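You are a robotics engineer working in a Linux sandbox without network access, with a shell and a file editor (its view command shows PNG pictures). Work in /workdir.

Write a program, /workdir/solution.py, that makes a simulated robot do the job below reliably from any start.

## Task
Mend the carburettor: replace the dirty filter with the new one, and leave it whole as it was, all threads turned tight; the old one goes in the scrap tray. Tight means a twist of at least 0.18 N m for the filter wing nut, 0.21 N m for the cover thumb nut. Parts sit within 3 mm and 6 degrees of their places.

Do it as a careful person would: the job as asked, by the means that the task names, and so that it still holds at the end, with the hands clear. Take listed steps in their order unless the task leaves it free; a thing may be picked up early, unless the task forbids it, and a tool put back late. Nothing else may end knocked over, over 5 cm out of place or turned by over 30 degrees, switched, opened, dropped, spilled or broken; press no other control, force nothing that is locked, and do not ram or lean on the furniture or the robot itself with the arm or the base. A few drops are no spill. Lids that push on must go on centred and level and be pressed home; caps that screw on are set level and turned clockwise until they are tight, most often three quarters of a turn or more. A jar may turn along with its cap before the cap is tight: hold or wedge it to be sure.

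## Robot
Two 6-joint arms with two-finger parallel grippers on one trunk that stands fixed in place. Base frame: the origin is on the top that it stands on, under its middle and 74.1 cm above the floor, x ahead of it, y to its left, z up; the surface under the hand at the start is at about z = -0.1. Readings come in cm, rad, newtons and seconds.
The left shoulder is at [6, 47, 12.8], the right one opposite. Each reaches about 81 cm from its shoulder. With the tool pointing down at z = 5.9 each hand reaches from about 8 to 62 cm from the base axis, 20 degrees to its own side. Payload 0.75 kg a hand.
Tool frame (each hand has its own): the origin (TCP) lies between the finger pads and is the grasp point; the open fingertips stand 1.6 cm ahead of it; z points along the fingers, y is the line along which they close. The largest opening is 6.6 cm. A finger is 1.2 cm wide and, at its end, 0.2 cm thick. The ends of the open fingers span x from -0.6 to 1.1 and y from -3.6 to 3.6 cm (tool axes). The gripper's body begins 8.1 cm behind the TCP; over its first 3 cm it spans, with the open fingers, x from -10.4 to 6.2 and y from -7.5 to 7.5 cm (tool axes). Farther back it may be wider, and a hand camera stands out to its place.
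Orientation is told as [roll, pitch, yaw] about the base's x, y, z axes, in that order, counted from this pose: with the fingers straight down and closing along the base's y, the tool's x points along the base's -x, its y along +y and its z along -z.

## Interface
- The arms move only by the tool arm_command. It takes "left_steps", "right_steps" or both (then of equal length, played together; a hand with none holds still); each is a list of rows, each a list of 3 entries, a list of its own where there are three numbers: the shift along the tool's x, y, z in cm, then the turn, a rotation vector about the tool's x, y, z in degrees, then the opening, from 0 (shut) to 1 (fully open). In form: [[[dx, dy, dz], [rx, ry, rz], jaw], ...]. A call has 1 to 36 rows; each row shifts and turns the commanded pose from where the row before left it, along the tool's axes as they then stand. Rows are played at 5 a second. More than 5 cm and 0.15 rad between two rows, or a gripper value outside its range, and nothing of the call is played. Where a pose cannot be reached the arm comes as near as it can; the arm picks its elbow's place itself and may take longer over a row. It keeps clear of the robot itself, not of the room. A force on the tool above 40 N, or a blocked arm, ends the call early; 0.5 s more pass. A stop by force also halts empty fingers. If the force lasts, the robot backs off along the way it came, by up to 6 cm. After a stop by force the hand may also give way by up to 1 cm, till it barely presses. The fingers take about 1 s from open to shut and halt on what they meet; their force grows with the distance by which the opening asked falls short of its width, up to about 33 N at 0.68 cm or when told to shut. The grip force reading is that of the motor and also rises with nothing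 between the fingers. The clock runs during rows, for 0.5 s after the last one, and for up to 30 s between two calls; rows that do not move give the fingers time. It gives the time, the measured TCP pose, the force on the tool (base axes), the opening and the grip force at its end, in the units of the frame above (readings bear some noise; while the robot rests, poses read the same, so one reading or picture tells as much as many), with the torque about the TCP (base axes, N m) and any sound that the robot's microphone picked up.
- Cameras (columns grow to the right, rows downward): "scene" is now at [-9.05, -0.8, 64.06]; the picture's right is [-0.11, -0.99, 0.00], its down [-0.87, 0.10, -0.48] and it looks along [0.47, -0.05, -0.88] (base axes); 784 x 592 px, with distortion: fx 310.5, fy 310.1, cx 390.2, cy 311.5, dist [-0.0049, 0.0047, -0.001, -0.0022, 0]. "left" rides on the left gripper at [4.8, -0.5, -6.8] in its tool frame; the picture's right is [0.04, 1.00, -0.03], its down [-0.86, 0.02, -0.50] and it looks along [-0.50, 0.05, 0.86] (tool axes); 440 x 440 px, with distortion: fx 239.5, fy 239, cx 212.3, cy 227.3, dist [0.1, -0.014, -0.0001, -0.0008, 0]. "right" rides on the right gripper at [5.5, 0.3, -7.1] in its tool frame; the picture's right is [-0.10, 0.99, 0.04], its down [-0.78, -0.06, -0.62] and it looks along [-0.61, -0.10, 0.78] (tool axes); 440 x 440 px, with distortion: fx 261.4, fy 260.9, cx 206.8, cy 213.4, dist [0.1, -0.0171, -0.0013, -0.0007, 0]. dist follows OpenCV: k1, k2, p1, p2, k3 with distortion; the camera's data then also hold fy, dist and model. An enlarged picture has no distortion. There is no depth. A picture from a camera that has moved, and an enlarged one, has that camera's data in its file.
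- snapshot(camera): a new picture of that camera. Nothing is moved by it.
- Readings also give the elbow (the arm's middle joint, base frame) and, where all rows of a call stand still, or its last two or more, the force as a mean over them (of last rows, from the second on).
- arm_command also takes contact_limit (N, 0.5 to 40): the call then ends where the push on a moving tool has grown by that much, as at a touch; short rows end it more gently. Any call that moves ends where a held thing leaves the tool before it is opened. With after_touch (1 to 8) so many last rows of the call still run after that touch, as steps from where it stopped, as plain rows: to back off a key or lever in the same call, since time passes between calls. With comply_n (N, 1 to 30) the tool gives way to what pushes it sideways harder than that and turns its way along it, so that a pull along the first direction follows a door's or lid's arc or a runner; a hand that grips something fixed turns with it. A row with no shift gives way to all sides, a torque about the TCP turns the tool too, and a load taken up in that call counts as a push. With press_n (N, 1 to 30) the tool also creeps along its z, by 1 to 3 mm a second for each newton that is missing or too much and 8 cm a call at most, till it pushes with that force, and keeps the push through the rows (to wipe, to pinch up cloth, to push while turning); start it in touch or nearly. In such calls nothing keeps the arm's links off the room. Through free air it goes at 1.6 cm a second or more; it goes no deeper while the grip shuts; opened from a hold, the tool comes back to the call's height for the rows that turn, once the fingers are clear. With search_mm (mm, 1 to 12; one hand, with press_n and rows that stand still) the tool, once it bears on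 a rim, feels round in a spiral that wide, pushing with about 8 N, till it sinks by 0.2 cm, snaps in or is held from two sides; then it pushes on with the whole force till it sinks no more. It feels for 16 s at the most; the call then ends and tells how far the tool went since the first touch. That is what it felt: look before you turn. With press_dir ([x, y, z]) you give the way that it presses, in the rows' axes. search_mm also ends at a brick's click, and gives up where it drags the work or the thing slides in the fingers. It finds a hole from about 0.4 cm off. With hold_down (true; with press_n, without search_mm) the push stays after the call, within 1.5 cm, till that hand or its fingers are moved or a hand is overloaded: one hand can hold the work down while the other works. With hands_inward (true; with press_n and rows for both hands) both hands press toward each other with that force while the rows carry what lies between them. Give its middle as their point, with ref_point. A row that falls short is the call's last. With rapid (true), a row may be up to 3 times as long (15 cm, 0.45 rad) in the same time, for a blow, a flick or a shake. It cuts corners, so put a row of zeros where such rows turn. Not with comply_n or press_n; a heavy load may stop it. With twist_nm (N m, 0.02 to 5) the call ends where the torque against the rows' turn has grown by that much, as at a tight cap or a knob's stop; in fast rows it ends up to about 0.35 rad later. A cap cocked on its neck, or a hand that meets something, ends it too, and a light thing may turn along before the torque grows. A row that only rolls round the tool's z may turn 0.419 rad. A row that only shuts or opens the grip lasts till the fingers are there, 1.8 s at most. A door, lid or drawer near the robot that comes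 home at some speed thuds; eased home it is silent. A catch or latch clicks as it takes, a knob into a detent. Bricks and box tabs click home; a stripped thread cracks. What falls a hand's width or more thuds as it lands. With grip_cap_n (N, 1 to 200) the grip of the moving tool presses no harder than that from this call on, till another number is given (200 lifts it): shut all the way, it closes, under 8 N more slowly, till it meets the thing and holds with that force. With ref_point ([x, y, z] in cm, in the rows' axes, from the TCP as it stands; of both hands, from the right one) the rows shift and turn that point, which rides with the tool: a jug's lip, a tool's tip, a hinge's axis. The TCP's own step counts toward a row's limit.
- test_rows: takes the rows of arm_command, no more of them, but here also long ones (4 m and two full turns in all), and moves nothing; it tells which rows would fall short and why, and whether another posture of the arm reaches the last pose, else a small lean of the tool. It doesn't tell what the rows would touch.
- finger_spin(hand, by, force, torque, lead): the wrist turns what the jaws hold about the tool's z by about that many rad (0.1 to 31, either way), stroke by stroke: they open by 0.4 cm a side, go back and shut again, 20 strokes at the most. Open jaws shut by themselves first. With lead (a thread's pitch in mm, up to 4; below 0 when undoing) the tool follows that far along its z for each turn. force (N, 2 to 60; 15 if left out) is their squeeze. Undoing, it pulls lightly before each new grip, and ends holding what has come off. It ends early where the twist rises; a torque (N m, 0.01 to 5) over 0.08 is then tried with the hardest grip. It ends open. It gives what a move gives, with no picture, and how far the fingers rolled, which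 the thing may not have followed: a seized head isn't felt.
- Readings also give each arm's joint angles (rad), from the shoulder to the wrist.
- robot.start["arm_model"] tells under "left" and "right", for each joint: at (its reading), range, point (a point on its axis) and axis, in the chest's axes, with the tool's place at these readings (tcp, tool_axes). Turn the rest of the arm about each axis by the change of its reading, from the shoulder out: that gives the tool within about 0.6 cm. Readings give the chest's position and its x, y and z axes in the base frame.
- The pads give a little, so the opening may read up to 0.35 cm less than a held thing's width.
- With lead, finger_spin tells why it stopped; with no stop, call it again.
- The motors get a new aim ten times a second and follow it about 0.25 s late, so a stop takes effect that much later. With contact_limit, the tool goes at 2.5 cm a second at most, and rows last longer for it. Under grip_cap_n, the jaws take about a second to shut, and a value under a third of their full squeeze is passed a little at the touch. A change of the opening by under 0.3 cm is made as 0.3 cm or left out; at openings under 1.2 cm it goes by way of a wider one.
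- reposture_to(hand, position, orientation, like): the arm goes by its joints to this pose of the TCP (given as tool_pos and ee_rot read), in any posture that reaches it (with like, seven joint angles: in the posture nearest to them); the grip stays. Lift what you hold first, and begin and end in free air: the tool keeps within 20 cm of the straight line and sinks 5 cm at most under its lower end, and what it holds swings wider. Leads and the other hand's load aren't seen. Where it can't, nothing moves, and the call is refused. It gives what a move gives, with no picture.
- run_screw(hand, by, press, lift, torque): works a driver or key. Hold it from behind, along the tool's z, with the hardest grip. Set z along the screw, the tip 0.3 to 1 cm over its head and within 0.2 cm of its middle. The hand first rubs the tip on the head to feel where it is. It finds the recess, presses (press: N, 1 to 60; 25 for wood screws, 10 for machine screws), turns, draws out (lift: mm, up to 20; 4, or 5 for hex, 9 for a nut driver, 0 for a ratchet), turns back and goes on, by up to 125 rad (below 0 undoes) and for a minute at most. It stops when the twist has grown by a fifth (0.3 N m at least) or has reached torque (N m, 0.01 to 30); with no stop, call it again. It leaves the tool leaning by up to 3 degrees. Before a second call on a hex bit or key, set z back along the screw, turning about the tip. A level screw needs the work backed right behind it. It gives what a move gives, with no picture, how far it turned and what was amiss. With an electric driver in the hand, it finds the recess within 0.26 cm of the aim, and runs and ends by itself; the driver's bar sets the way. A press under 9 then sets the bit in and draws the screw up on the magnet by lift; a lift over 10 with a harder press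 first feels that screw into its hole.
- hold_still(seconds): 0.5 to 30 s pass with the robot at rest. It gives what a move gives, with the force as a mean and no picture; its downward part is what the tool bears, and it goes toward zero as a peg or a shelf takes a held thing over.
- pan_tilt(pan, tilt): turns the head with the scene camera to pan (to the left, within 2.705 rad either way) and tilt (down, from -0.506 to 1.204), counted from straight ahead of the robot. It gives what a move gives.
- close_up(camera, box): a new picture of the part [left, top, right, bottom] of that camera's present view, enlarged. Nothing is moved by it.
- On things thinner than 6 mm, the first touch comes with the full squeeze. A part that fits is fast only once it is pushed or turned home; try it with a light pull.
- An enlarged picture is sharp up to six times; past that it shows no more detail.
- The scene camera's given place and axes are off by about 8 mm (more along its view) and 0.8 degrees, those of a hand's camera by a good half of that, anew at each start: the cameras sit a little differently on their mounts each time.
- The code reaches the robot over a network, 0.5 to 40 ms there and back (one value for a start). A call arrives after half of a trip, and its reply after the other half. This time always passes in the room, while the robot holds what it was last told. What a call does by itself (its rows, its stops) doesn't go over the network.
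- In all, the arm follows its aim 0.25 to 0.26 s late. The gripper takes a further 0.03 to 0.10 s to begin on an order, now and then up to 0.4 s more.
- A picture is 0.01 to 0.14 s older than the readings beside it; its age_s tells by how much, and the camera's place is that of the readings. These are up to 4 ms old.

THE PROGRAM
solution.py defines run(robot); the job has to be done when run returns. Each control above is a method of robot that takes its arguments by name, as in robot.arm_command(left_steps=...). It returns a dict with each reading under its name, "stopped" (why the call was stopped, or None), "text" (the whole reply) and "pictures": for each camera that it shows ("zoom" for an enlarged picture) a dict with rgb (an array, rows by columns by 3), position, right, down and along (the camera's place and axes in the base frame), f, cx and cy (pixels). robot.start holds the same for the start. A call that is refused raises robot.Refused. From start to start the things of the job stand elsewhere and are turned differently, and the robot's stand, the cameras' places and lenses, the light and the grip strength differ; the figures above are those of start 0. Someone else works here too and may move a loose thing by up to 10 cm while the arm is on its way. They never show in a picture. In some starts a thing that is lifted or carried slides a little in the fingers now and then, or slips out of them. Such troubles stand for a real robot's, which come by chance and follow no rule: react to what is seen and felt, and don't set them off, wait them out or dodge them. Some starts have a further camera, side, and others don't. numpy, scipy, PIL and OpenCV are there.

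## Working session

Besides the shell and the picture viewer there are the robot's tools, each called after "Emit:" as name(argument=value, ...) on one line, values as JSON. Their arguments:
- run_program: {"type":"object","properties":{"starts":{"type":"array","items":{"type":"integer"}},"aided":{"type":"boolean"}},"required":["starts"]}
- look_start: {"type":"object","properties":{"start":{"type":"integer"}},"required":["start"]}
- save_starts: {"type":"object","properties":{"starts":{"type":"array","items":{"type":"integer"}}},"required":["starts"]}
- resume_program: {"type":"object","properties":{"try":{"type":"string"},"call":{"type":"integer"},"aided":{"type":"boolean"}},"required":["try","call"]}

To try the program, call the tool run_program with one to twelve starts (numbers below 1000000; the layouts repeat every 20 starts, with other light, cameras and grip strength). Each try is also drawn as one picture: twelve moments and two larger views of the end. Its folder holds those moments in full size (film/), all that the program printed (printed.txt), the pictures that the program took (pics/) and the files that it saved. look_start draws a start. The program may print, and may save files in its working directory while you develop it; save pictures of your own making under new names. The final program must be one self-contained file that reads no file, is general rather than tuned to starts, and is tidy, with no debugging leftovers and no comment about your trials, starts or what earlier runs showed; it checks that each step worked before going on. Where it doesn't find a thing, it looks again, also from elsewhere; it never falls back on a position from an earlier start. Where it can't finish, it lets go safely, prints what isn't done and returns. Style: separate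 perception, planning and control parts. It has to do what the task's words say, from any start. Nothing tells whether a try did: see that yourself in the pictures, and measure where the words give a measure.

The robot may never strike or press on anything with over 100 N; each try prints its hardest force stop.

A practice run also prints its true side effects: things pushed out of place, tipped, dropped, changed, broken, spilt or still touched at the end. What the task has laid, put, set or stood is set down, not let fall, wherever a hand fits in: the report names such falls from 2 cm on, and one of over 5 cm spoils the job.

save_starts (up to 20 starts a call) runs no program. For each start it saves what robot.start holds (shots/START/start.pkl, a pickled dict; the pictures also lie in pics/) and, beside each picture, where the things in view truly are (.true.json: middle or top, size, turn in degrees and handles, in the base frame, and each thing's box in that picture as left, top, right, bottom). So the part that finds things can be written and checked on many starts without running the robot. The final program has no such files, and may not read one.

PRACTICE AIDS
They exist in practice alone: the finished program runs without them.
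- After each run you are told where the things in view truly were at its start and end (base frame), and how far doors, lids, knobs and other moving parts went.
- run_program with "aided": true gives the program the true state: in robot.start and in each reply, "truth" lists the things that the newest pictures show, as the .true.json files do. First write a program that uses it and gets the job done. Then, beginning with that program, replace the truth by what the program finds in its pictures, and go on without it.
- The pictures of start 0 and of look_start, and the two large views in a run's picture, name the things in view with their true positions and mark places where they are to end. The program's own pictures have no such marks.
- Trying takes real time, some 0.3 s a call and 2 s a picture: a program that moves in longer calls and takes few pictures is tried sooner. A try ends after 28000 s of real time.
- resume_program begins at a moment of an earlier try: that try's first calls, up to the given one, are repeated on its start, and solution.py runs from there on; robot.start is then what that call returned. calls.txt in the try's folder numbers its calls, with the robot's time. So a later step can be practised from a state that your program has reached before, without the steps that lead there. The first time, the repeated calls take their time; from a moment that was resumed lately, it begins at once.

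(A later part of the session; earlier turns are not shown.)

```bash
cd /workdir && wc -l src/*.py && cat src/00_head.py src/10_shapes.py
```

```text
  144 src/00_head.py
  220 src/10_shapes.py
  281 src/20_perception.py
  388 src/30_planning.py
  215 src/40_control.py
  292 src/45_skills.py
  235 src/50_job.py
 1775 total
"""Change the air filter of a mower carburettor with a two-armed robot.

The file has five parts: models (the arms' kinematics and the things' shapes),
perception (shapes fitted to pictures, calibration of the arms), planning (clear
hand poses, routes and parking places), control (one arm's moves) and the job.
Lengths are in cm, angles in rad, poses are 4 x 4 matrices in the base frame.
"""
import itertools
from dataclasses import dataclass, field, replace
from functools import partial

import cv2
import numpy as np
from scipy.optimize import least_squares
from scipy.spatial import ConvexHull
from scipy.spatial.transform import Rotation

DEG = np.pi / 180
UP = np.array([0.0, 0.0, 1.0])


class Trouble(Exception):
    """A step did not work."""


class Dropped(Trouble):
    """The held part has left the fingers."""

    def __init__(self, part, position):
        super().__init__(f"the {part.name} slipped from the fingers")
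        self.part, self.position = part, position


# ======================================================================================
# Models: poses and kinematics
# ======================================================================================

def pose(position=(0, 0, 0), turn=(0, 0, 0)):
    """The pose at a position, turned by a rotation vector."""
    matrix = np.eye(4)
    matrix[:3, :3] = cv2.Rodrigues(np.array(turn, float))[0]
    matrix[:3, 3] = position
    return matrix


def about_y(angle):
    return pose(turn=(0, angle, 0))


def about_z(angle):
    return pose(turn=(0, 0, angle))


def inverse(matrix):
    return np.linalg.inv(matrix)


def apply(matrix, points):
    return np.asarray(points, float) @ matrix[:3, :3].T + matrix[:3, 3]


def turn_of(matrix):
    return Rotation.from_matrix(matrix[:3, :3]).as_rotvec()


def nudged(matrix, shift=(0, 0, 0), turn=(0, 0, 0)):
    """The pose shifted, and turned about its own origin, along the base's axes."""
    result = pose(turn=turn) @ matrix
    result[:3, 3] = matrix[:3, 3] + shift
    return result


def norm(vectors):
    return np.linalg.norm(vectors, axis=-1)


def bearing(vector):
    return np.arctan2(vector[1], vector[0])


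def heading(angle):
    return np.array([np.cos(angle), np.sin(angle), 0.0])


def wrap(angle, period=2 * np.pi):
    return (angle + period / 2) % period - period / 2


def jacobian(function, x, step=1e-5):
    value = function(x)
    return np.array([(function(x + step * e) - value) / step for e in np.eye(len(x))]).T


class Kinematics:
    """One arm: nominal, as the robot reads it, and true, as calibrated."""

    UPPER_ARM, FOREARM, HAND = 30.585, 30.0, 20.0
    ELBOW_CRANK = 0.196
    LOWEST = np.array([-2.9, -1.4, 0.24, -2.8, 0.25, -2.92])
    HIGHEST = np.array([2.9, 1.36, 2.7, 2.8, 2.17, 2.92])

    def __init__(self, shoulder):
        self.shoulder = shoulder
        self.offsets = np.zeros(6)
        self.shift = np.zeros(3)
        self.camera_error = np.eye(4)

    def nominal_pose(self, q):
        elbow = pose(self.shoulder, q[0] * UP) @ about_y(q[1])
        wrist = elbow @ pose(self.UPPER_ARM * UP, (0, q[2], 0)) @ pose(self.FOREARM * UP, q[3] * UP)
        return wrist @ about_y(q[4]) @ pose(self.HAND * UP, q[5] * UP)

    def nominal_joints(self, tool):
        a, b = self.UPPER_ARM, self.FOREARM
        wrist = tool[:3, 3] - self.HAND * tool[:3, 2] - self.shoulder
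        span = np.clip(norm(wrist), 1.0, a + b - 1e-3)
        pitch = np.arccos(wrist[2] / norm(wrist)) - np.arccos((a * a + span ** 2 - b * b) / (2 * a * span))
        bend = np.arccos((span ** 2 - a * a - b * b) / (2 * a * b))
        m = (about_z(bearing(wrist)) @ about_y(pitch + bend)).T @ tool
        return np.array([bearing(wrist), pitch, bend, np.arctan2(m[1, 2], m[0, 2]),
                         np.arccos(np.clip(m[2, 2], -1, 1)), np.arctan2(m[2, 1], -m[2, 0])])

    def true_pose(self, q):
        return pose(self.shift) @ self.nominal_pose(q + self.offsets)

    def true_joints(self, tool):
        return self.nominal_joints(pose(-self.shift) @ tool) - self.offsets

    def reaches(self, tool):
        q = self.true_joints(tool)
        return bool(np.all(q > self.LOWEST) and np.all(q < self.HIGHEST))

    def outward(self, point):
        return bearing(point - self.shoulder)

    def within_reach(self, tool, most_lean):
        """The pose, leant outward about the TCP no more than it takes to reach it; None if that fails."""
        sideways = heading(self.outward(tool[:3, 3]) - np.pi / 2)
        leant = (nudged(tool, turn=lean * sideways) for lean in np.arange(0, most_lean + 1e-6, DEG))
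        return next(filter(self.reaches, leant), None)

    def true_camera(self, q, given):
        """Where the hand's camera truly is when the robot gives its pose as `given`."""
        return self.true_pose(q) @ self.camera_error @ inverse(self.nominal_pose(q)) @ given


# ======================================================================================
# Models: shapes of the things
# ======================================================================================

def lathe(*profile, sides=40):
    """Corners of a body of revolution from (radius, height) pairs."""
    angles = np.arange(sides) * 2 * np.pi / sides
    return np.array([(r * np.cos(a), r * np.sin(a), z) for r, z in profile for a in angles])


def cylinder(radius, bottom, top, sides=40):
    return lathe((radius, bottom), (radius, top), sides=sides)


def slab(outline, thickness):
    """Corners of an outline in the x-z plane, thickened along y."""
    return np.array([(x, side * thickness / 2, z) for x, z in outline for side in (-1, 1)])


def rectangle(length, width, height):
    return np.array([(x * length / 2, y * width / 2, height) for x, y in ((1, 1), (-1, 1), (-1, -1), (1, -1))])


def box(length, width, height):
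    return np.vstack([rectangle(length, width, 0), rectangle(length, width, height)])


class Solid:
    """A convex body, with a colour if it has a dependable one."""

    def __init__(self, corners, colour=None):
        hull = ConvexHull(corners)
        self.corners, self.colour = corners, colour
        self.planes = np.unique(hull.equations.round(6), axis=0)
        self.edges = []
        for face, neighbours in enumerate(hull.neighbors):
            for opposite, other in enumerate(neighbours):
                a, b = hull.equations[[face, other], :3]
                if face < other and a @ b < 1 - 1e-6:
                    start, end = corners[np.delete(hull.simplices[face], opposite)]
                    self.edges.append((start, end, a, b, a @ b < 0.75, 1.0))

    def entry(self, eye, rays):
        """At what multiple of each ray it enters the body; infinite if it misses."""
        along = rays @ self.planes[:, :3].T + 1e-12
        crossing = -(self.planes[:, :3] @ eye + self.planes[:, 3] + 0.02) / along
        enter = np.where(along < 0, crossing, 0).max(axis=1)
        leave = np.where(along > 0, crossing, np.inf).min(axis=1)
        return np.where(enter < leave, enter, np.inf)


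def mark(loop, facing=1, weight=3.0):
    """Edges of a closed line, such as a hole's rim, on an upper or a lower face."""
    return [(a, b, facing * UP, facing * UP, True, weight) for a, b in zip(loop, np.roll(loop, 1, axis=0))]


class Shape:
    """A thing made of solids; its origin is the middle of its foot.

    `period` is the turn about its axis after which it looks the same, 0 if it is round.
    """

    def __init__(self, solids, marks=(), period=0.0):
        self.solids, self.period = solids, period
        edges = [edge for solid in solids for edge in solid.edges] + list(marks)
        self.starts, self.ends, self.faces_a, self.faces_b, self.sharp, self.weights = map(np.array, zip(*edges))
        self.corners = np.vstack([solid.corners for solid in solids])
        low, high = self.corners.min(axis=0), self.corners.max(axis=0)
        self.middle, self.size, self.height = (low + high) / 2, (high - low).max(), high[2]

    def footing(self, place):
        """The point under the shape's middle that is level with its lowest corner."""
        return np.r_[apply(place, self.middle)[:2], apply(place, self.corners)[:, 2].min()]

    def resting(self, footing, turned):
        """The shape's place when it is turned like this and rests on the footing."""
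        return pose(footing - self.footing(turned)) @ turned

    def entries(self, eye, points):
        return np.array([solid.entry(eye, points - eye) for solid in self.solids])

    def hides(self, eye, points):
        return self.entries(eye, points).min(axis=0) < 1

    def outline(self, eye, count):
        """Points and directions of the edges that are seen from the eye, and how long these look in all."""
        front_a = np.sum((eye - self.starts) * self.faces_a, axis=1) > 0
        front_b = np.sum((eye - self.starts) * self.faces_b, axis=1) > 0
        drawn = (front_a != front_b) | (self.sharp & front_a)
        starts, spans = self.starts[drawn], (self.ends - self.starts)[drawn]
        lengths = self.weights[drawn] * norm(np.cross(starts - eye, spans)) / norm(starts - eye) ** 2
        spread = np.interp((np.arange(count) + 0.5) / count * lengths.sum(),
                           np.r_[0, np.cumsum(lengths)], np.arange(len(lengths) + 1))
        index = spread.astype(int)
        points = starts[index] + (spread - index)[:, None] * spans[index]
        seen = ~self.hides(eye, points)
        return points[seen], spans[index][seen], lengths.sum() * seen.mean()

    def patches(self, eye):
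        """For each colour, surface points of that colour that are seen from the eye."""
        patches = {}
        for index, solid in enumerate(self.solids):
            if solid.colour:
                picks = solid.corners[np.arange(24) * 37 % len(solid.corners)]
                middle = solid.corners.mean(axis=0)
                inside = middle + np.linspace(0.3, 0.85, 24)[:, None] * (picks - middle)
                entries = self.entries(eye, inside)
                first = entries.argmin(axis=0) == index
                if first.sum() >= 3:
                    patches[solid.colour] = eye + (inside - eye)[first] * entries[index, first, None]
        return patches


SEAT_HEIGHT, FILTER_HEIGHT, COVER_HEIGHT, STUD_HEIGHT = 8.8, 5.8, 9.2, 18.7
FINGERTIPS = np.array([0.0, 0.0, 1.6])   # in the tool's frame
FULL_GRIP = 200                          # N: a cap that leaves the grip its whole strength


@dataclass(frozen=True)
class Grip:
    """Where and how hard the finger pads hold a part."""
    height: float              # over the part's foot
    width: float
    force: float = FULL_GRIP
    yaw: float = None          # of the hand against the part, where it matters
    most_tilt: float = np.pi   # of the hand against the part's axis
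    firm: bool = True          # whether the part can be fitted with it


@dataclass(frozen=True, eq=False)
class Part:
    """A loose thing."""
    name: str
    shape: Shape
    tumbles: tuple = ()     # how else it can rest: by what angle it is tipped, and rolled about its axis
    grips: tuple = ()       # the first is for fitting it, the last for picking it up when it lies
    seat: float = 0.0       # height of its foot over the table when it is fitted
    hole: float = 0.0       # height over its foot of the hole that the stud must find
    pitch: float = 0.0      # of its thread, if it is a nut

    @property
    def lean(self):
        """How far it may lean on the stud."""
        return 5 * DEG if self.pitch else 0.0

    def rests(self, footing):
        """The places in which it can rest on a footing, the upright one first."""
        return [self.shape.resting(footing, about_y(tip) @ about_z(roll)) for tip, roll in ((0, 0), *self.tumbles)]

    def turning_grip(self, way):
        """The grip for turning it clockwise (1) or back (-1)."""
        return [grip for grip in self.grips if grip.firm][0 if way > 0 else -1]


ON_SIDE, ON_HEAD = (90 * DEG, 0), (180 * DEG, 0)


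def thumb_nut_solids(foot=0.0):
    return [Solid(lathe((1.5, 0.25), (1.59, 0.33), (1.59, 1.52), (1.42, 1.6), sides=10) + foot * UP),
            Solid(cylinder(1.245, foot, foot + 0.5))]


def brass_ring(height, facing=1):
    return mark(lathe((0.535, height)), facing) + mark(lathe((0.335, height)), facing, 1.5)


def cover_solids(foot=0.0):
    return [Solid(lathe((4.3, 0), (4.3, 6.7), (4.2, 7.12), (3.9, 7.38), (2.0, 7.6)) + foot * UP, "red"),
            Solid(lathe((2.0, 7.6), (2.0, 9.1), (1.9, COVER_HEIGHT)) + foot * UP)]


def thumb_nut():
    shape = Shape(thumb_nut_solids(), brass_ring(1.6) + brass_ring(0, -1), period=36 * DEG)
    return Part("thumb nut", shape, (ON_SIDE, ON_HEAD), (Grip(1.05, 2.95),), SEAT_HEIGHT + COVER_HEIGHT, pitch=0.1)


def cover():
    shape = Shape(cover_solids(), mark(lathe((0.36, COVER_HEIGHT)), weight=5.0))
    grips = (Grip(8.6, 3.9, 28, most_tilt=50 * DEG), Grip(8.85, 3.9, most_tilt=95 * DEG, firm=False))
    return Part("cover", shape, (ON_SIDE,), grips, SEAT_HEIGHT, hole=8.75)


def wing_nut():
    wing = slab([(0.7, 0.15), (0.9, 0.15), (1.7, 0.7), (1.9, 1.25), (1.8, 1.6), (1.4, 1.7), (1, 1.5), (0.7, 0.9)], 0.3)
    shape = Shape([Solid(cylinder(0.8, 0, 0.8)), Solid(wing), Solid(wing * (-1, 1, 1))],
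                  mark(lathe((0.425, 0.8))) + mark(lathe((0.425, 0)), -1), period=np.pi)
    tumbles = ((90 * DEG, 71 * DEG), (90 * DEG, 109 * DEG), (126 * DEG, 90 * DEG))
    by_hub = [Grip(0.5, 1.42, yaw=side * 22.5 * DEG) for side in (-1, 1)]
    by_wing_tips = Grip(1.15, 3.65, 15, yaw=90 * DEG, firm=False)
    return Part("wing nut", shape, tumbles, (*by_hub, by_wing_tips), SEAT_HEIGHT + FILTER_HEIGHT, pitch=0.125)


def air_filter(name, colour):
    shape = Shape([Solid(cylinder(2.8, 0, 0.5)), Solid(cylinder(2.7, 0.4, 5.4), colour),
                   Solid(cylinder(2.8, 5.3, FILTER_HEIGHT))],
                  mark(lathe((0.45, FILTER_HEIGHT)), 1, 5.0) + mark(lathe((1.75, 0)), -1, 0.5))
    return Part(name, shape, (ON_SIDE, ON_HEAD), (Grip(4.4, 5.5, 18),), SEAT_HEIGHT, hole=5.3)


def scrap_tray():
    posts = [cylinder(0.8, 0, 3.2, sides=12) + corner for corner in rectangle(11.3, 9.2, 0)]
    return Part("scrap tray", Shape([Solid(np.vstack(posts), "blue")], period=np.pi))


def fingers_shape(gap):
    """The two fingers in the tool's frame, a little oversized, as they hide things from the camera."""
    sections = ((1.85, -0.8, 0.8, 0.5), (-3.0, -2.1, 2.2, 2.4), (-6.0, -2.9, 3.6, 2.8))
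    finger = np.array([(x, gap / 2 + y, z) for z, left, right, thick in sections
                       for x in (left, right) for y in (0, thick)])
    return Shape([Solid(finger), Solid(finger * (1, -1, 1))])


THUMB_NUT, COVER, WING_NUT, TRAY = thumb_nut(), cover(), wing_nut(), scrap_tray()
DIRTY_FILTER, NEW_FILTER = air_filter("dirty filter", "dark"), air_filter("new filter", "yellow")
DISH = Solid(cylinder(4.72, 8.4, 9.4))
CARBURETTOR = Shape([DISH, *cover_solids(SEAT_HEIGHT), *thumb_nut_solids(18.03)], brass_ring(19.63), period=36 * DEG)
BARE_STUD = Shape([DISH, Solid(cylinder(0.34, SEAT_HEIGHT, STUD_HEIGHT, sides=12))])
LEAFLET = Shape([Solid(slab([(0, 0.3), (15, 26.3), (0.1, 0.3)], 42))], period=2 * np.pi)
```

```bash
cd /workdir && cat src/30_planning.py src/40_control.py
```

```text
# ======================================================================================
# Planning: what is where, clear hand poses, routes and carries
# ======================================================================================

OPEN = 6.6   # the fingers' widest gap
PADS = 0.9   # how far ahead of the TCP the middle of a grip lies
BENCH = np.array([20.0, 0.0, 0.0])   # the middle of the table before the robot
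MARGINS = (0.7, -0.3)   # to the oversized obstacles: as a rule, and at a pinch
TIPS = np.array([0, 90, 180]) * DEG   # a tumbled part is righted by quarter turns
ROLLS = np.arange(-160, 161, 20) * DEG
TILTS = np.array([0, 10, 20, -10, 30, -20, -30, 45, -45]) * DEG

MAST = Shape([Solid(cylinder(4.7, -1, 10, sides=12)),
              Solid(np.vstack([lathe((2.4, 8), sides=12), lathe((2.4, 55), sides=12) + (-14, 0, 0)]))])
ARM_BASE = Solid(cylinder(9.0, -14, 4, sides=12))
EASEL = Solid(slab([(-0.5, 0), (14.5, 27), (20, 27), (20, 0)], 43))
PLATE = Solid(cylinder(7.7, 0, 1.1, sides=12))
BODY = Solid(cylinder(5.3, 0, 9.4, sides=12))
STUD = Solid(cylinder(1.0, 0, STUD_HEIGHT, sides=12))
BULKS = {part: [Solid(cylinder(1.03 * norm(part.shape.corners[:, :2]).max(), 0, part.shape.height, sides=12))]
         for part in (THUMB_NUT, COVER, WING_NUT, DIRTY_FILTER, NEW_FILTER)}
BULKS[TRAY] = [Solid(wall * (side, side, 1)) for side in (-1, 1)
               for wall in (box(0.6, 11, 3.2) + (6.2, 0, 0), box(13, 0.6, 3.2) + (0, 5.2, 0))]


def hand_pose(position, yaw, tilt=0.0):
    """A pose with the fingers closing level; they point down, and by `tilt` along the yaw."""
    return pose(position, yaw * UP) @ about_y(np.pi - tilt)


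def yaw_and_tilt(tool):
    yaw = bearing(tool[:, 1]) - np.pi / 2
    return yaw, np.arctan2(tool[:3, 2] @ heading(yaw), -tool[2, 2])


def hover_pose(tool):
    """From here the hand looks at a part before it closes in to the given pose."""
    return nudged(tool @ pose(-3 * UP), 2 * UP)


def hand_spheres(gap):
    """Spheres (x, y, z, radius) that fill the gripper, in the tool's frame."""
    sections = ((1.3, -0.35, 0.35, 0.3), (0, -0.6, 0.6, 0.45), (-2, -1.0, 1.0, 0.8), (-4, -1.3, 1.4, 1.1),
                (-6.3, -1.6, 2.1, 1.3))
    fingers = [(x, side * (gap / 2 + r), z, r) for z, left, right, r in sections
               for x in (left, right) for side in (-1, 1)]
    rail = [(x, y, -9.7, 1.8) for x in (-1, 1) for y in (-6, -3, 0, 3, 6)]
    camera_and_motor = [(5.3, 0, -7.2, 1.5), (3.2, 0, -8.5, 1.2), (-8, 0, -12.6, 3.2), (-4.5, 0, -12.5, 2.4)]
    return np.array(fingers + rail + camera_and_motor + [(0, 0, z, 4.0) for z in (-13.5, -17, -20.5)])


@dataclass(frozen=True)
class Pick:
    """How the hand comes to a part."""
    part: Part
    grip: Grip
    yaw: float
    tilt: float = 0.0

    def tool(self, place, aloft=0.0):
        """The hand's pose for gripping the part at this place, so far aloft, with the fingertips off the ground."""
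        point = apply(place, self.grip.height * UP)
        depth = (FINGERTIPS[2] - PADS) * np.cos(self.tilt) + max(np.sin(self.tilt) * np.array([-0.6, 0.8]))
        point[2] = max(point[2], self.part.shape.footing(place)[2] - aloft + depth + 0.05)
        return hand_pose(point, self.yaw, self.tilt) @ pose(-PADS * UP)

    def aligned(self, place):
        """The pick turned to the nearest yaw that the grip allows at this place."""
        if lies(place):
            wanted = bearing(place[:, 2])
        else:
            wanted = self.yaw if self.grip.yaw is None else bearing(place[:, 0]) + self.grip.yaw
        return replace(self, yaw=self.yaw + wrap(wanted - self.yaw, np.pi))


def lies(place):
    return abs(place[2, 2]) < 0.8


@dataclass(frozen=True)
class Site:
    """Where a part is taken from or put."""
    footing: np.ndarray
    lift: float = 3.0      # how far it must rise there to be free
    on_stud: bool = False
    tip: float = 0.0       # by what angle it is tipped when it is put
    yaw: float = 0.0       # of the hand that puts it

    def tool(self, part, hold):
        """The hand's pose for having a part here that it holds like that."""
        yaw, tilt = yaw_and_tilt(inverse(hold))
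        turned = about_z(self.yaw) @ about_y(np.copysign(self.tip, tilt)) @ about_z(-yaw)
        return part.shape.resting(self.footing, turned) @ inverse(hold)


@dataclass
class World:
    """What is known of the bench. A thing that is not held is fitted, has a place or is missing."""
    shoulders: list
    carburettor: np.ndarray = None
    leaflet: np.ndarray = None
    fitted: list = field(default_factory=list)
    places: dict = field(default_factory=dict)
    misses: dict = field(default_factory=dict)   # for a thing, where it was lost and where it was sought in vain

    @property
    def axis(self):
        """Where the stud's axis meets the table."""
        return self.carburettor[:3, 3]

    def seat(self, part):
        return pose(self.axis + part.seat * UP)

    def place_of(self, part):
        return self.seat(part) if part in self.fitted else self.places[part]

    def remove(self, part):
        self.places.pop(part, None)
        self.fitted = [other for other in self.fitted if other is not part]

    def miss(self, part, position):
        self.misses.setdefault(part, []).append(self.under(position))
        self.remove(part)

    def under(self, point):
        return np.r_[point[:2], self.axis[2]]

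    def ground_levels(self, point):
        """How high over the table a thing may rest at this point: in the tray or on the carburettor's plate."""
        raised = [self.axis] + ([self.places[TRAY][:3, 3]] if TRAY in self.places else [])
        return (0.0, 0.35, 0.7) if norm(point - raised).min() < 7 else (0.0,)

    def stud_site(self, part):
        return Site(self.axis + part.seat * UP, STUD_HEIGHT + 1.2 - part.seat, on_stud=True)

    def tray_site(self):
        return Site(apply(self.places[TRAY], 0.35 * UP), 4.5)

    def site_at(self, part, place):
        footing = part.shape.footing(place)
        return self.stud_site(part) if norm(self.under(footing) - self.axis) < 2 else Site(footing)

    def in_tray(self, part):
        local = apply(inverse(self.places[TRAY]), part.shape.footing(self.places[part]))
        return bool(np.all(np.abs(local) < (4.5, 3.5, 1.5)))

    def before_leaflet(self, points):
        local = apply(inverse(self.leaflet), points)
        return (local[:, 0] < 0) | (np.abs(local[:, 1]) > 25)

    def from_shoulders(self, points):
        return norm(points[:, None, :2] - np.array(self.shoulders)[:, :2]).min(axis=1)

    def on_bench(self, points):
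        clear_of_robot = (points[:, 0] > -10) & (self.from_shoulders(points) > 11) & (norm(points[:, :2]) > 4.5)
        return clear_of_robot & self.before_leaflet(points)

    def may_lie(self, part, points):
        """At which of these points a thing can be: on the bench, and not where it has been missed twice."""
        misses = sum(norm((points - miss)[:, :2]) < 2 for miss in self.misses.get(part, []))
        return self.on_bench(points) & (misses < 2)

    def tiles(self, near, radius):
        """The middles of discs that cover the bench, the nearest first."""
        steps = 1.35 * radius * np.array(sorted(itertools.product(range(-5, 6), range(-5, 6), [0]), key=norm))
        others = near + steps[1:]
        return [near, *others[self.on_bench(others) & (norm(others - BENCH) < 58)]]

    def obstacles(self, ignore=()):
        """(solid, place) pairs of everything but the ignored things; the stud stands for all that is on it."""
        found = [(solid, np.eye(4)) for solid in MAST.solids] + [(ARM_BASE, pose(s)) for s in self.shoulders]
        if self.carburettor is not None:
            found += [(EASEL, self.leaflet)]
            found += [(solid, self.carburettor) for solid in (PLATE, BODY, STUD) if solid not in ignore]
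        things = [*self.places, *(() if STUD in ignore else self.fitted)]
        return found + [(solid, self.place_of(part)) for part in things if part not in ignore for solid in BULKS[part]]

    def blockers(self, sought):
        """(shape, place) pairs of what may hide the sought thing."""
        others = [part for part in (*self.places, *self.fitted) if part not in (sought, TRAY)]
        fixed = [(BARE_STUD, self.carburettor), (MAST, np.eye(4))]
        return fixed + [(part.shape, self.place_of(part)) for part in others]


class Planner:
    """Plans for one arm among fixed obstacles; `load` are points of what it holds, in the tool's frame."""

    ROUTE_LEAN = 15 * DEG

    def __init__(self, kinematics, obstacles, gap=OPEN, load=()):
        self.kinematics = kinematics
        self.planes = np.vstack([solid.planes @ inverse(place) for solid, place in obstacles])
        self.firsts = np.cumsum([0] + [len(solid.planes) for solid, _ in obstacles[:-1]])
        self.spheres = np.vstack([hand_spheres(gap)] + [(*point, 0.0) for point in load])

    def distances(self, points):
        heights = points @ self.planes[:, :3].T + self.planes[:, 3]
        return np.maximum.reduceat(heights, self.firsts, axis=1).min(axis=1)

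    def clearance(self, tool):
        q = self.kinematics.true_joints(tool)
        forearm = heading(q[0]) * np.sin(q[1] + q[2]) + UP * np.cos(q[1] + q[2])
        arm = apply(tool, -Kinematics.HAND * UP) - np.outer((6, 12, 18), forearm)
        distances = self.distances(np.vstack([apply(tool, self.spheres[:, :3]), arm]))
        return (distances - np.r_[self.spheres[:, 3], 4, 4, 3]).min()

    def room(self, tools, most_lean=0.0):
        """The least clearance of these poses; minus infinity if one is out of reach."""
        least = np.inf
        for tool in tools:
            tool = self.kinematics.within_reach(tool, most_lean)
            if tool is None:
                return -np.inf
            least = min(least, self.clearance(tool))
        return least

    def polar(self, tool):
        """A pose as radius and bearing from the shoulder, height, roll against that bearing, and tilt."""
        yaw, tilt = yaw_and_tilt(tool)
        out = self.kinematics.outward(tool[:3, 3])
        return np.array([norm(tool[:2, 3] - self.kinematics.shoulder[:2]), out, tool[2, 3], wrap(yaw - out), tilt])

    def waypoint(self, radius, out, height, roll, tilt):
        """The pose with these polar coordinates, leant, levelled and drawn in as far as the arm needs; or None."""
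        tilts = np.linspace(tilt, 0, 1 + int(abs(tilt) / (5 * DEG)))
        for nearer, levelled in itertools.product(np.arange(radius, radius - 20, -1.0), tilts):
            position = self.kinematics.shoulder * (1, 1, 0) + nearer * heading(out) + height * UP
            tool = self.kinematics.within_reach(hand_pose(position, out + roll, levelled), self.ROUTE_LEAN)
            if tool is not None:
                return tool
        return None

    def path(self, corners, margins):
        """Poses from corner to corner, or None if a stretch comes nearer to something than its margin."""
        path = []
        for a, b, margin in zip(corners, corners[1:], margins):
            change = b - a
            steps = max(norm(change[:3] * (1, max(a[0], b[0]), 1)) / 1.8, np.abs(change[3:]).max() / 0.11)
            for corner in np.linspace(a, b, int(np.ceil(steps)) + 1)[1:]:
                path.append(self.waypoint(*corner))
                if path[-1] is None or self.clearance(path[-1]) < margin:
                    return None
        return path

    def route(self, start, goal):
        """Poses along a clear way: up, round the shoulder (drawn in if need be), and down."""
        first, last = self.polar(start), self.polar(goal)
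        tight = np.array([self.clearance(start), self.clearance(goal)]) - 0.6
        ways = []
        if norm(start[:3, 3] - goal[:3, 3]) < 3 and np.abs(first - last)[3:].max() < 0.5:
            ways.append(([first, last], [min(2.5, *tight)]))
        for margin, drawn_in, rise in itertools.product((2.5, 1.2, 0.3), (np.inf, 36, 27), (0, 2, 4, 7, 10, 15, 22)):
            up, down = (np.r_[end[:2], max(first[2], last[2]) + rise, end[3:]] for end in (first, last))
            inner = [np.r_[min(top[0], drawn_in), top[1:]] for top in (up, down)]
            leaving, arriving = np.minimum(tight, margin)
            ways.append(([first, up, *inner, down, last], [leaving, margin, margin, margin, arriving]))
        for corners, margins in ways:
            path = self.path(corners, margins)
            if path is not None:
                return path
        raise Trouble("no clear way for the arm")

    def ranked(self, options, tools, site, lean, margin):
        """The options whose hand poses will do for taking or putting a part at the site, the best first."""
        merits = []
        for tool in tools:
            room = self.room([nudged(tool, site.lift * UP), hover_pose(tool), tool], lean)
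            roll = abs(self.polar(tool)[3])
            merits.append(min(room, 3.5) - 0.4 * roll if room > margin and roll < 150 * DEG else -np.inf)
        return [options[index] for index in np.argsort(merits)[::-1] if merits[index] > -np.inf]

    def stroke(self, part, seat):
        """The widest span of yaws through which the hand can turn a nut on its seat."""
        yaws = self.kinematics.outward(seat[:3, 3]) + ROLLS
        clear = {yaw: self.room([Pick(part, part.grips[0], yaw).tool(seat)], part.lean) > 1.2 for yaw in yaws}
        longest = max((list(run) for free, run in itertools.groupby(yaws, clear.get) if free), key=len, default=[0.0])
        if longest[-1] - longest[0] < np.pi - 1e-6:
            raise Trouble(f"no room to turn the {part.name}")
        return longest[0], longest[-1]

    def viewpoints(self, mount, point, spots, tilts, count):
        """Hand poses, as unlike as can be, in which the point lies at one of these spots of the camera's frame."""
        tools = []
        for roll, tilt, spot in itertools.product(ROLLS[1::2], tilts, spots):
            tool = hand_pose((0, 0, 0), self.kinematics.outward(point) + roll, tilt)
            tool[:3, 3] = point - apply(tool @ mount, spot)
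            if self.room([tool]) > 4.0 and abs(self.polar(tool)[3]) < ROLLS[-1]:
                tools.append(tool)
        if not tools:
            return []
        joints = np.array([self.kinematics.true_joints(tool) for tool in tools]) * (3, 2, 1, 2, 2, 0.8)
        chosen = [norm(joints - np.median(joints, axis=0)).argmin()]
        while len(chosen) < min(count, len(tools)):
            chosen.append(norm(joints[:, None] - joints[chosen]).min(axis=1).argmax())
        return [tools[index] for index in chosen]


class Reach:
    """Tells how one arm can take and put parts in the world as it stands, with a margin to all else."""

    def __init__(self, kinematics, world, margin=MARGINS[0]):
        self.kinematics, self.world, self.margin = kinematics, world, margin

    def planner(self, *ignore):
        return Planner(self.kinematics, self.world.obstacles(ignore))

    def ranked(self, options, tools, part, site):
        planner = self.planner(part, PLATE, STUD if site.on_stud else None)
        return planner.ranked(options, tools, site, part.lean * site.on_stud, self.margin)

    def picks(self, part, place, grip, tilt):
        """The picks with this grip and tilt that will do, the best first."""
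        yaws = self.kinematics.outward(place[:3, 3]) + ROLLS
        picks = [Pick(part, grip, yaw, tilt).aligned(place) for yaw in yaws]
        picks = list({round(wrap(pick.yaw), 3): pick for pick in picks}.values())
        return self.ranked(picks, [pick.tool(place) for pick in picks], part, self.world.site_at(part, place))

    def stud_picks(self, part):
        """The picks with the least tilt of the hand for a part on the stud, the best first."""
        for tilt in TILTS:
            picks = self.picks(part, self.world.seat(part), replace(part.grips[0], yaw=None), tilt)
            if picks:
                return picks
        raise Trouble(f"no room to get at the {part.name}")

    def put(self, part, hold, site):
        """The site with the best yaw for putting a part there that is held like that, or None."""
        tilt = abs(yaw_and_tilt(site.tool(part, hold))[1])
        if tilt > (55 if not site.on_stud else 7 if part.pitch else 35) * DEG:
            return None
        sites = [replace(site, yaw=yaw) for yaw in self.kinematics.outward(site.footing) + ROLLS]
        return next(iter(self.ranked(sites, [option.tool(part, hold) for option in sites], part, site)), None)

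    def free_sites(self, part, tip):
        """Bare places on the table between the arms with room round them, the handiest first."""
        world = self.world
        spots = np.array(list(itertools.product(np.arange(6, 41, 3.0), np.arange(-36, 37, 3.0), [world.axis[2]])))
        room = self.planner(part).distances(spots + 0.5 * UP) - part.shape.size / 2
        cost = norm(spots - world.under(world.axis + self.kinematics.shoulder) / 2) + 3 * np.maximum(7.5 - room, 0)
        usable = (room > 3.5) & (world.from_shoulders(spots) > 23)
        return [Site(spot, tip=tip) for spot in spots[usable][cost[usable].argsort()]]

    def parking(self, part, hold):
        """The handiest free site for a part that is held like that."""
        for free in itertools.chain.from_iterable(self.free_sites(part, tip) for tip in TIPS):
            site = self.put(part, hold, free)
            if site:
                return site
        raise Trouble(f"no free spot for the {part.name}")


@dataclass
class Carry:
    """One arm's taking of a part and putting it at a site, where it then has `place`."""
    reach: Reach
    pick: Pick
    site: Site
    place: np.ndarray


def carries(reaches, part, place, sites):
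    """All ways to carry a part from its place to one of the sites, those with the least tilt of the hand first."""
    holds = []
    for grip, tilt, reach in itertools.product(part.grips[-1:] if lies(place) else part.grips, TILTS, reaches):
        for pick in reach.picks(part, place, grip, tilt)[:2 if lies(place) else 1]:
            hold = inverse(pick.tool(place)) @ place
            slant = abs(yaw_and_tilt(inverse(hold))[1])
            if slant <= grip.most_tilt:
                holds.append((round(max(abs(tilt), slant) + 0.2 * (tilt < 0) + (not grip.firm), 1), reach, pick, hold))
    for _, reach, pick, hold in sorted(holds, key=lambda entry: entry[0]):
        for site in sites:
            site = reach.put(part, hold, site) if pick.grip.firm or not site.on_stud else None
            if site:
                yield Carry(reach, pick, site, site.tool(part, hold) @ hold)


def plan_carry(reaches, finishers, part, place, goal, stops):
    """The first carry of a way to the goal with so many stops on the table, or None.

    One of the finishers makes the last carry, and the part stands upright for it.
    """
    if stops == 0:
        return next(carries(finishers, part, place, [goal]), None)
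    options = carries(reaches, part, place, finishers[0].free_sites(part, TIPS[stops - 1]))
    return next((carry for carry in itertools.islice(options, 300)
                 if plan_carry(reaches, finishers, part, carry.place, goal, stops - 1)), None)


# ======================================================================================
# Control: the moves of one arm
# ======================================================================================

class Arm:
    """Drives one arm by its joints, leading each by its sag and its friction."""

    SLIDING_LEAD = np.array([5.0, 10.5, 8.5, 1.5, 1.5, 5.0]) * 1e-3
    NUDGING_LEAD = np.array([4.5, 8.5, 6.0, 0.0, 0.0, 3.5]) * 1e-3
    CLOSE_ENOUGH = np.array([5.0, 8.0, np.inf, np.inf, np.inf, 30.0]) * 1e-3
    TOUCH = 8.0   # N read when the hand bears on something
    LOW = 0.25    # how far under its goal the hand may stay
    MOST_LEAN = 20 * DEG

    def __init__(self, robot, name):
        self.robot, self.name = robot, name
        start = robot.start
        self.kinematics = Kinematics(np.add(start["arm_model"][name]["point"][1], start["chest position"]).round(1))
        self.read(start)
        self.camera = Camera(robot, name, start["pictures"][name])
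        self.mount = inverse(self.kinematics.nominal_pose(self.joints)) @ given_pose(start["pictures"][name])
        self.guess_aim()
        self.jaw = 1.0
        self.part, self.hold = None, None   # the held part and its pose in the tool's frame

    # ---- readings

    def read(self, reply):
        def reading(key):
            return np.array(reply[f"{self.name}_{key}"], float)

        side, crank = (-1 if self.name == "left" else 1), Kinematics.ELBOW_CRANK
        angles = reading("joint angles")[[0, 1, 3, 4, 5, 6]] * (side, 1, 1, side, 1, side) + (0, crank, -crank, 0, 0, 0)
        tool = pose(reading("tool_pos"), Rotation.from_euler("xyz", reading("ee_rot")).as_rotvec()) @ about_y(np.pi)

        def disagreement(q):
            difference = inverse(tool) @ self.kinematics.nominal_pose(q)
            return np.r_[q - angles, difference[:3, 3] / 25, turn_of(difference)]

        self.joints = angles - np.linalg.lstsq(jacobian(disagreement, angles), disagreement(angles), rcond=None)[0]
        self.force, self.twist, self.gap = reading("ft_force"), reading("moment")[2], float(reading("finger_gap"))

    @property
    def tool(self):
        return self.kinematics.true_pose(self.joints)

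    @property
    def height(self):
        return self.tool[2, 3]

    def look(self, point, radius, blockers=()):
        data = self.camera.close_up(self.tool @ self.kinematics.camera_error @ self.mount, point, radius)
        camera = self.kinematics.true_camera(self.joints, given_pose(data))
        return Picture(data, camera, [(fingers_shape(self.gap), self.tool), *blockers], self.joints)

    # ---- aims

    @staticmethod
    def sag(q):
        upper, fore = np.sin(q[1]), np.sin(q[1] + q[2])
        return np.array([0, -13 * upper - 10 * fore, -12.3 * fore, 0, 0, 0]) * 1e-3

    @property
    def lead(self):
        return self.aim - self.sag(self.joints) - self.joints

    def guess_aim(self):
        """After a stop the robot holds the arm where it is, with an aim that is only roughly known."""
        self.aim, self.aim_known = self.joints + self.sag(self.joints), False
        self.commanded = self.kinematics.nominal_pose(self.aim)

    def play(self, aims, expected=None, **options):
        """Send aims for the joints as rows. True if they were stopped for the expected reason."""
        for first in range(0, len(aims), 36):
            rows = []
            for aim in aims[first:first + 36]:
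                step = inverse(self.commanded) @ self.kinematics.nominal_pose(aim)
                shift, turn = step[:3, 3].round(2), (turn_of(step) / DEG).round(2)   # as the robot rounds them
                rows.append([shift.tolist(), turn.tolist(), self.jaw])
                self.aim, self.commanded = aim, self.commanded @ pose(shift, turn * DEG)
            reply = self.robot.arm_command(**{f"{self.name}_steps": rows}, **options)
            self.read(reply)
            stop = reply["stopped"]
            if stop:
                self.guess_aim()
            if self.part and (self.gap < 0.15 or "left the tool" in (stop or "")):
                part, self.part = self.part, None
                raise Dropped(part, self.tool[:3, 3])
            if stop and expected is not None and expected in stop:
                return True
            if stop and "left the tool" not in stop:
                raise Trouble(stop)
            if stop:
                break
        return False

    def anchor(self):
        """In free air, give the robot an absolute aim, so that the relative rows count from a known one."""
        aim = np.clip(self.aim, Kinematics.LOWEST, Kinematics.HIGHEST)
        target = self.kinematics.nominal_pose(aim) @ about_y(np.pi)
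        self.read(self.robot.reposture_to(hand=self.name, position=target[:3, 3].tolist(),
                                          orientation=Rotation.from_matrix(target[:3, :3]).as_euler("xyz").tolist()))
        self.aim, self.aim_known, self.commanded = aim, True, self.kinematics.nominal_pose(aim)

    def relax(self):
        self.play([self.joints + self.sag(self.joints)])

    # ---- moves

    def follow(self, path):
        """Go through these poses as far as they are within reach."""
        lead, last, aims = self.lead, self.joints, []
        for wanted in path:
            tool = self.kinematics.within_reach(wanted, self.MOST_LEAN)
            if tool is None:
                break
            goal = self.kinematics.true_joints(tool)
            step = inverse(self.kinematics.true_pose(last)) @ tool
            for q in np.linspace(last, goal, 2 + int(max(norm(step[:3, 3]) / 2.5, norm(turn_of(step)) / 0.1)))[1:]:
                lead = np.clip(lead + 4 * (q - last), -self.SLIDING_LEAD, self.SLIDING_LEAD)
                aims.append(q + self.sag(q) + lead)
                last = q
        self.play(aims)

    def glide(self, goal, step=0.7):
        start = self.tool
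        change = inverse(start) @ goal
        shares = np.linspace(0, 1, 2 + int(norm(change[:3, 3]) / step))[1:]
        self.follow([start @ pose(change[:3, 3] * share, turn_of(change) * share) for share in shares])

    def settle(self, goal, across, over, point=(0, 0, PADS)):
        """Nudge the joints until this point of the tool is within `across` of the goal's and at most `over` above it.

        With `over` None only the wrist is used, so that a downward push is kept.
        """
        leant = self.kinematics.within_reach(goal, self.MOST_LEAN)
        target, joints = apply(goal, point), self.kinematics.true_joints(goal if leant is None else leant)
        for attempt in range(16):
            error = target - apply(self.tool, point)
            lenience = 1 + 0.06 * attempt
            level = over is None or error[2] < self.LOW and (-error[2] < over * lenience or self.force[2] > self.TOUCH)
            if level and norm(error[:2]) < across * lenience:
                return
            slope = jacobian(lambda q: apply(self.kinematics.true_pose(q), point), self.joints)
            change, lead = np.zeros(6), self.lead
            if over is not None:
                change = np.where(np.abs(joints - self.joints) > self.CLOSE_ENOUGH, joints - self.joints, 0)
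                rise = (error - slope @ change)[2]
                change[2] = rise / slope[2, 2] if rise > self.LOW or -rise > over and not level else 0
                lead[:3] *= np.where(change[:3] == 0, 0.7, 1)
            wrist = np.linalg.lstsq(slope[:2, 3:5], (error - slope @ change)[:2], rcond=None)[0]
            change[3:5] = np.where(np.abs(wrist) * Kinematics.HAND > 0.6 * across, np.clip(wrist, -0.03, 0.03), 0)
            way = np.sign(change)
            lead = np.where(way == 0, lead, way * np.maximum(way * lead - 0.4 * np.abs(change), self.NUDGING_LEAD))
            self.play([self.joints + self.sag(self.joints) + change + np.clip(lead, -0.03, 0.03)])
            if norm(self.force) > 22:
                return

    def lower(self, goal, beyond, hole=None, entry=np.inf):
        """Step straight down to the goal and at most `beyond` past it. True if the hand comes to bear on something.

        `hole` is a point of the tool that is kept centred, with most care where the hand is `entry` over the goal.
        """
        rise = self.height - goal[2, 3]
        while rise > -beyond:
            entering = abs(rise - entry - 0.3) < 0.7
            rise -= 0.2 if entering or rise < 0.8 else 0.5
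            self.glide(nudged(goal, rise * UP))
            if hole is not None:
                self.settle(goal, 0.06 if entering else 0.18, None, hole)
            if self.force[2] > self.TOUCH and self.height - goal[2, 3] - rise > 0.15:
                return True
        return False

    def roll(self, angle, step=20 * DEG, **options):
        """Turn the hand about its own axis, clockwise from above. True if a twist stopped it."""
        turns = np.linspace(0, angle, 1 + int(np.ceil(abs(angle) / step)))[1:]
        return self.play([self.aim + (0, 0, 0, 0, 0, turn) for turn in turns], "torque", **options)

    def wind_up(self, twist, end):
        """Turn on in small steps until this twist is read or the wrist is at `end`. Returns the greatest twist."""
        peak = self.twist
        for _ in range(30):
            if peak > twist or self.joints[5] > end:
                break
            self.roll(2 * DEG)
            peak = max(peak, self.twist)
        return peak

    def tug(self):
        """Pull lightly upward. True if the held part comes along."""
        height = self.height
        self.glide(nudged(self.tool, 0.7 * UP))
        if self.height > height + 0.35:
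            return True
        self.relax()
        return False

    def feel_in(self):
        """Let the robot feel round under a light push until the held part sinks."""
        self.play([self.aim] * 5, "", press_n=6, search_mm=5)
        self.guess_aim()
        self.anchor()

    # ---- fingers

    def open(self, gap=OPEN):
        self.part, self.jaw = None, min(gap / OPEN, 1.0)
        self.play([self.aim])

    def shut(self, force):
        self.jaw = 0.0
        self.play([self.aim], grip_cap_n=force)
```

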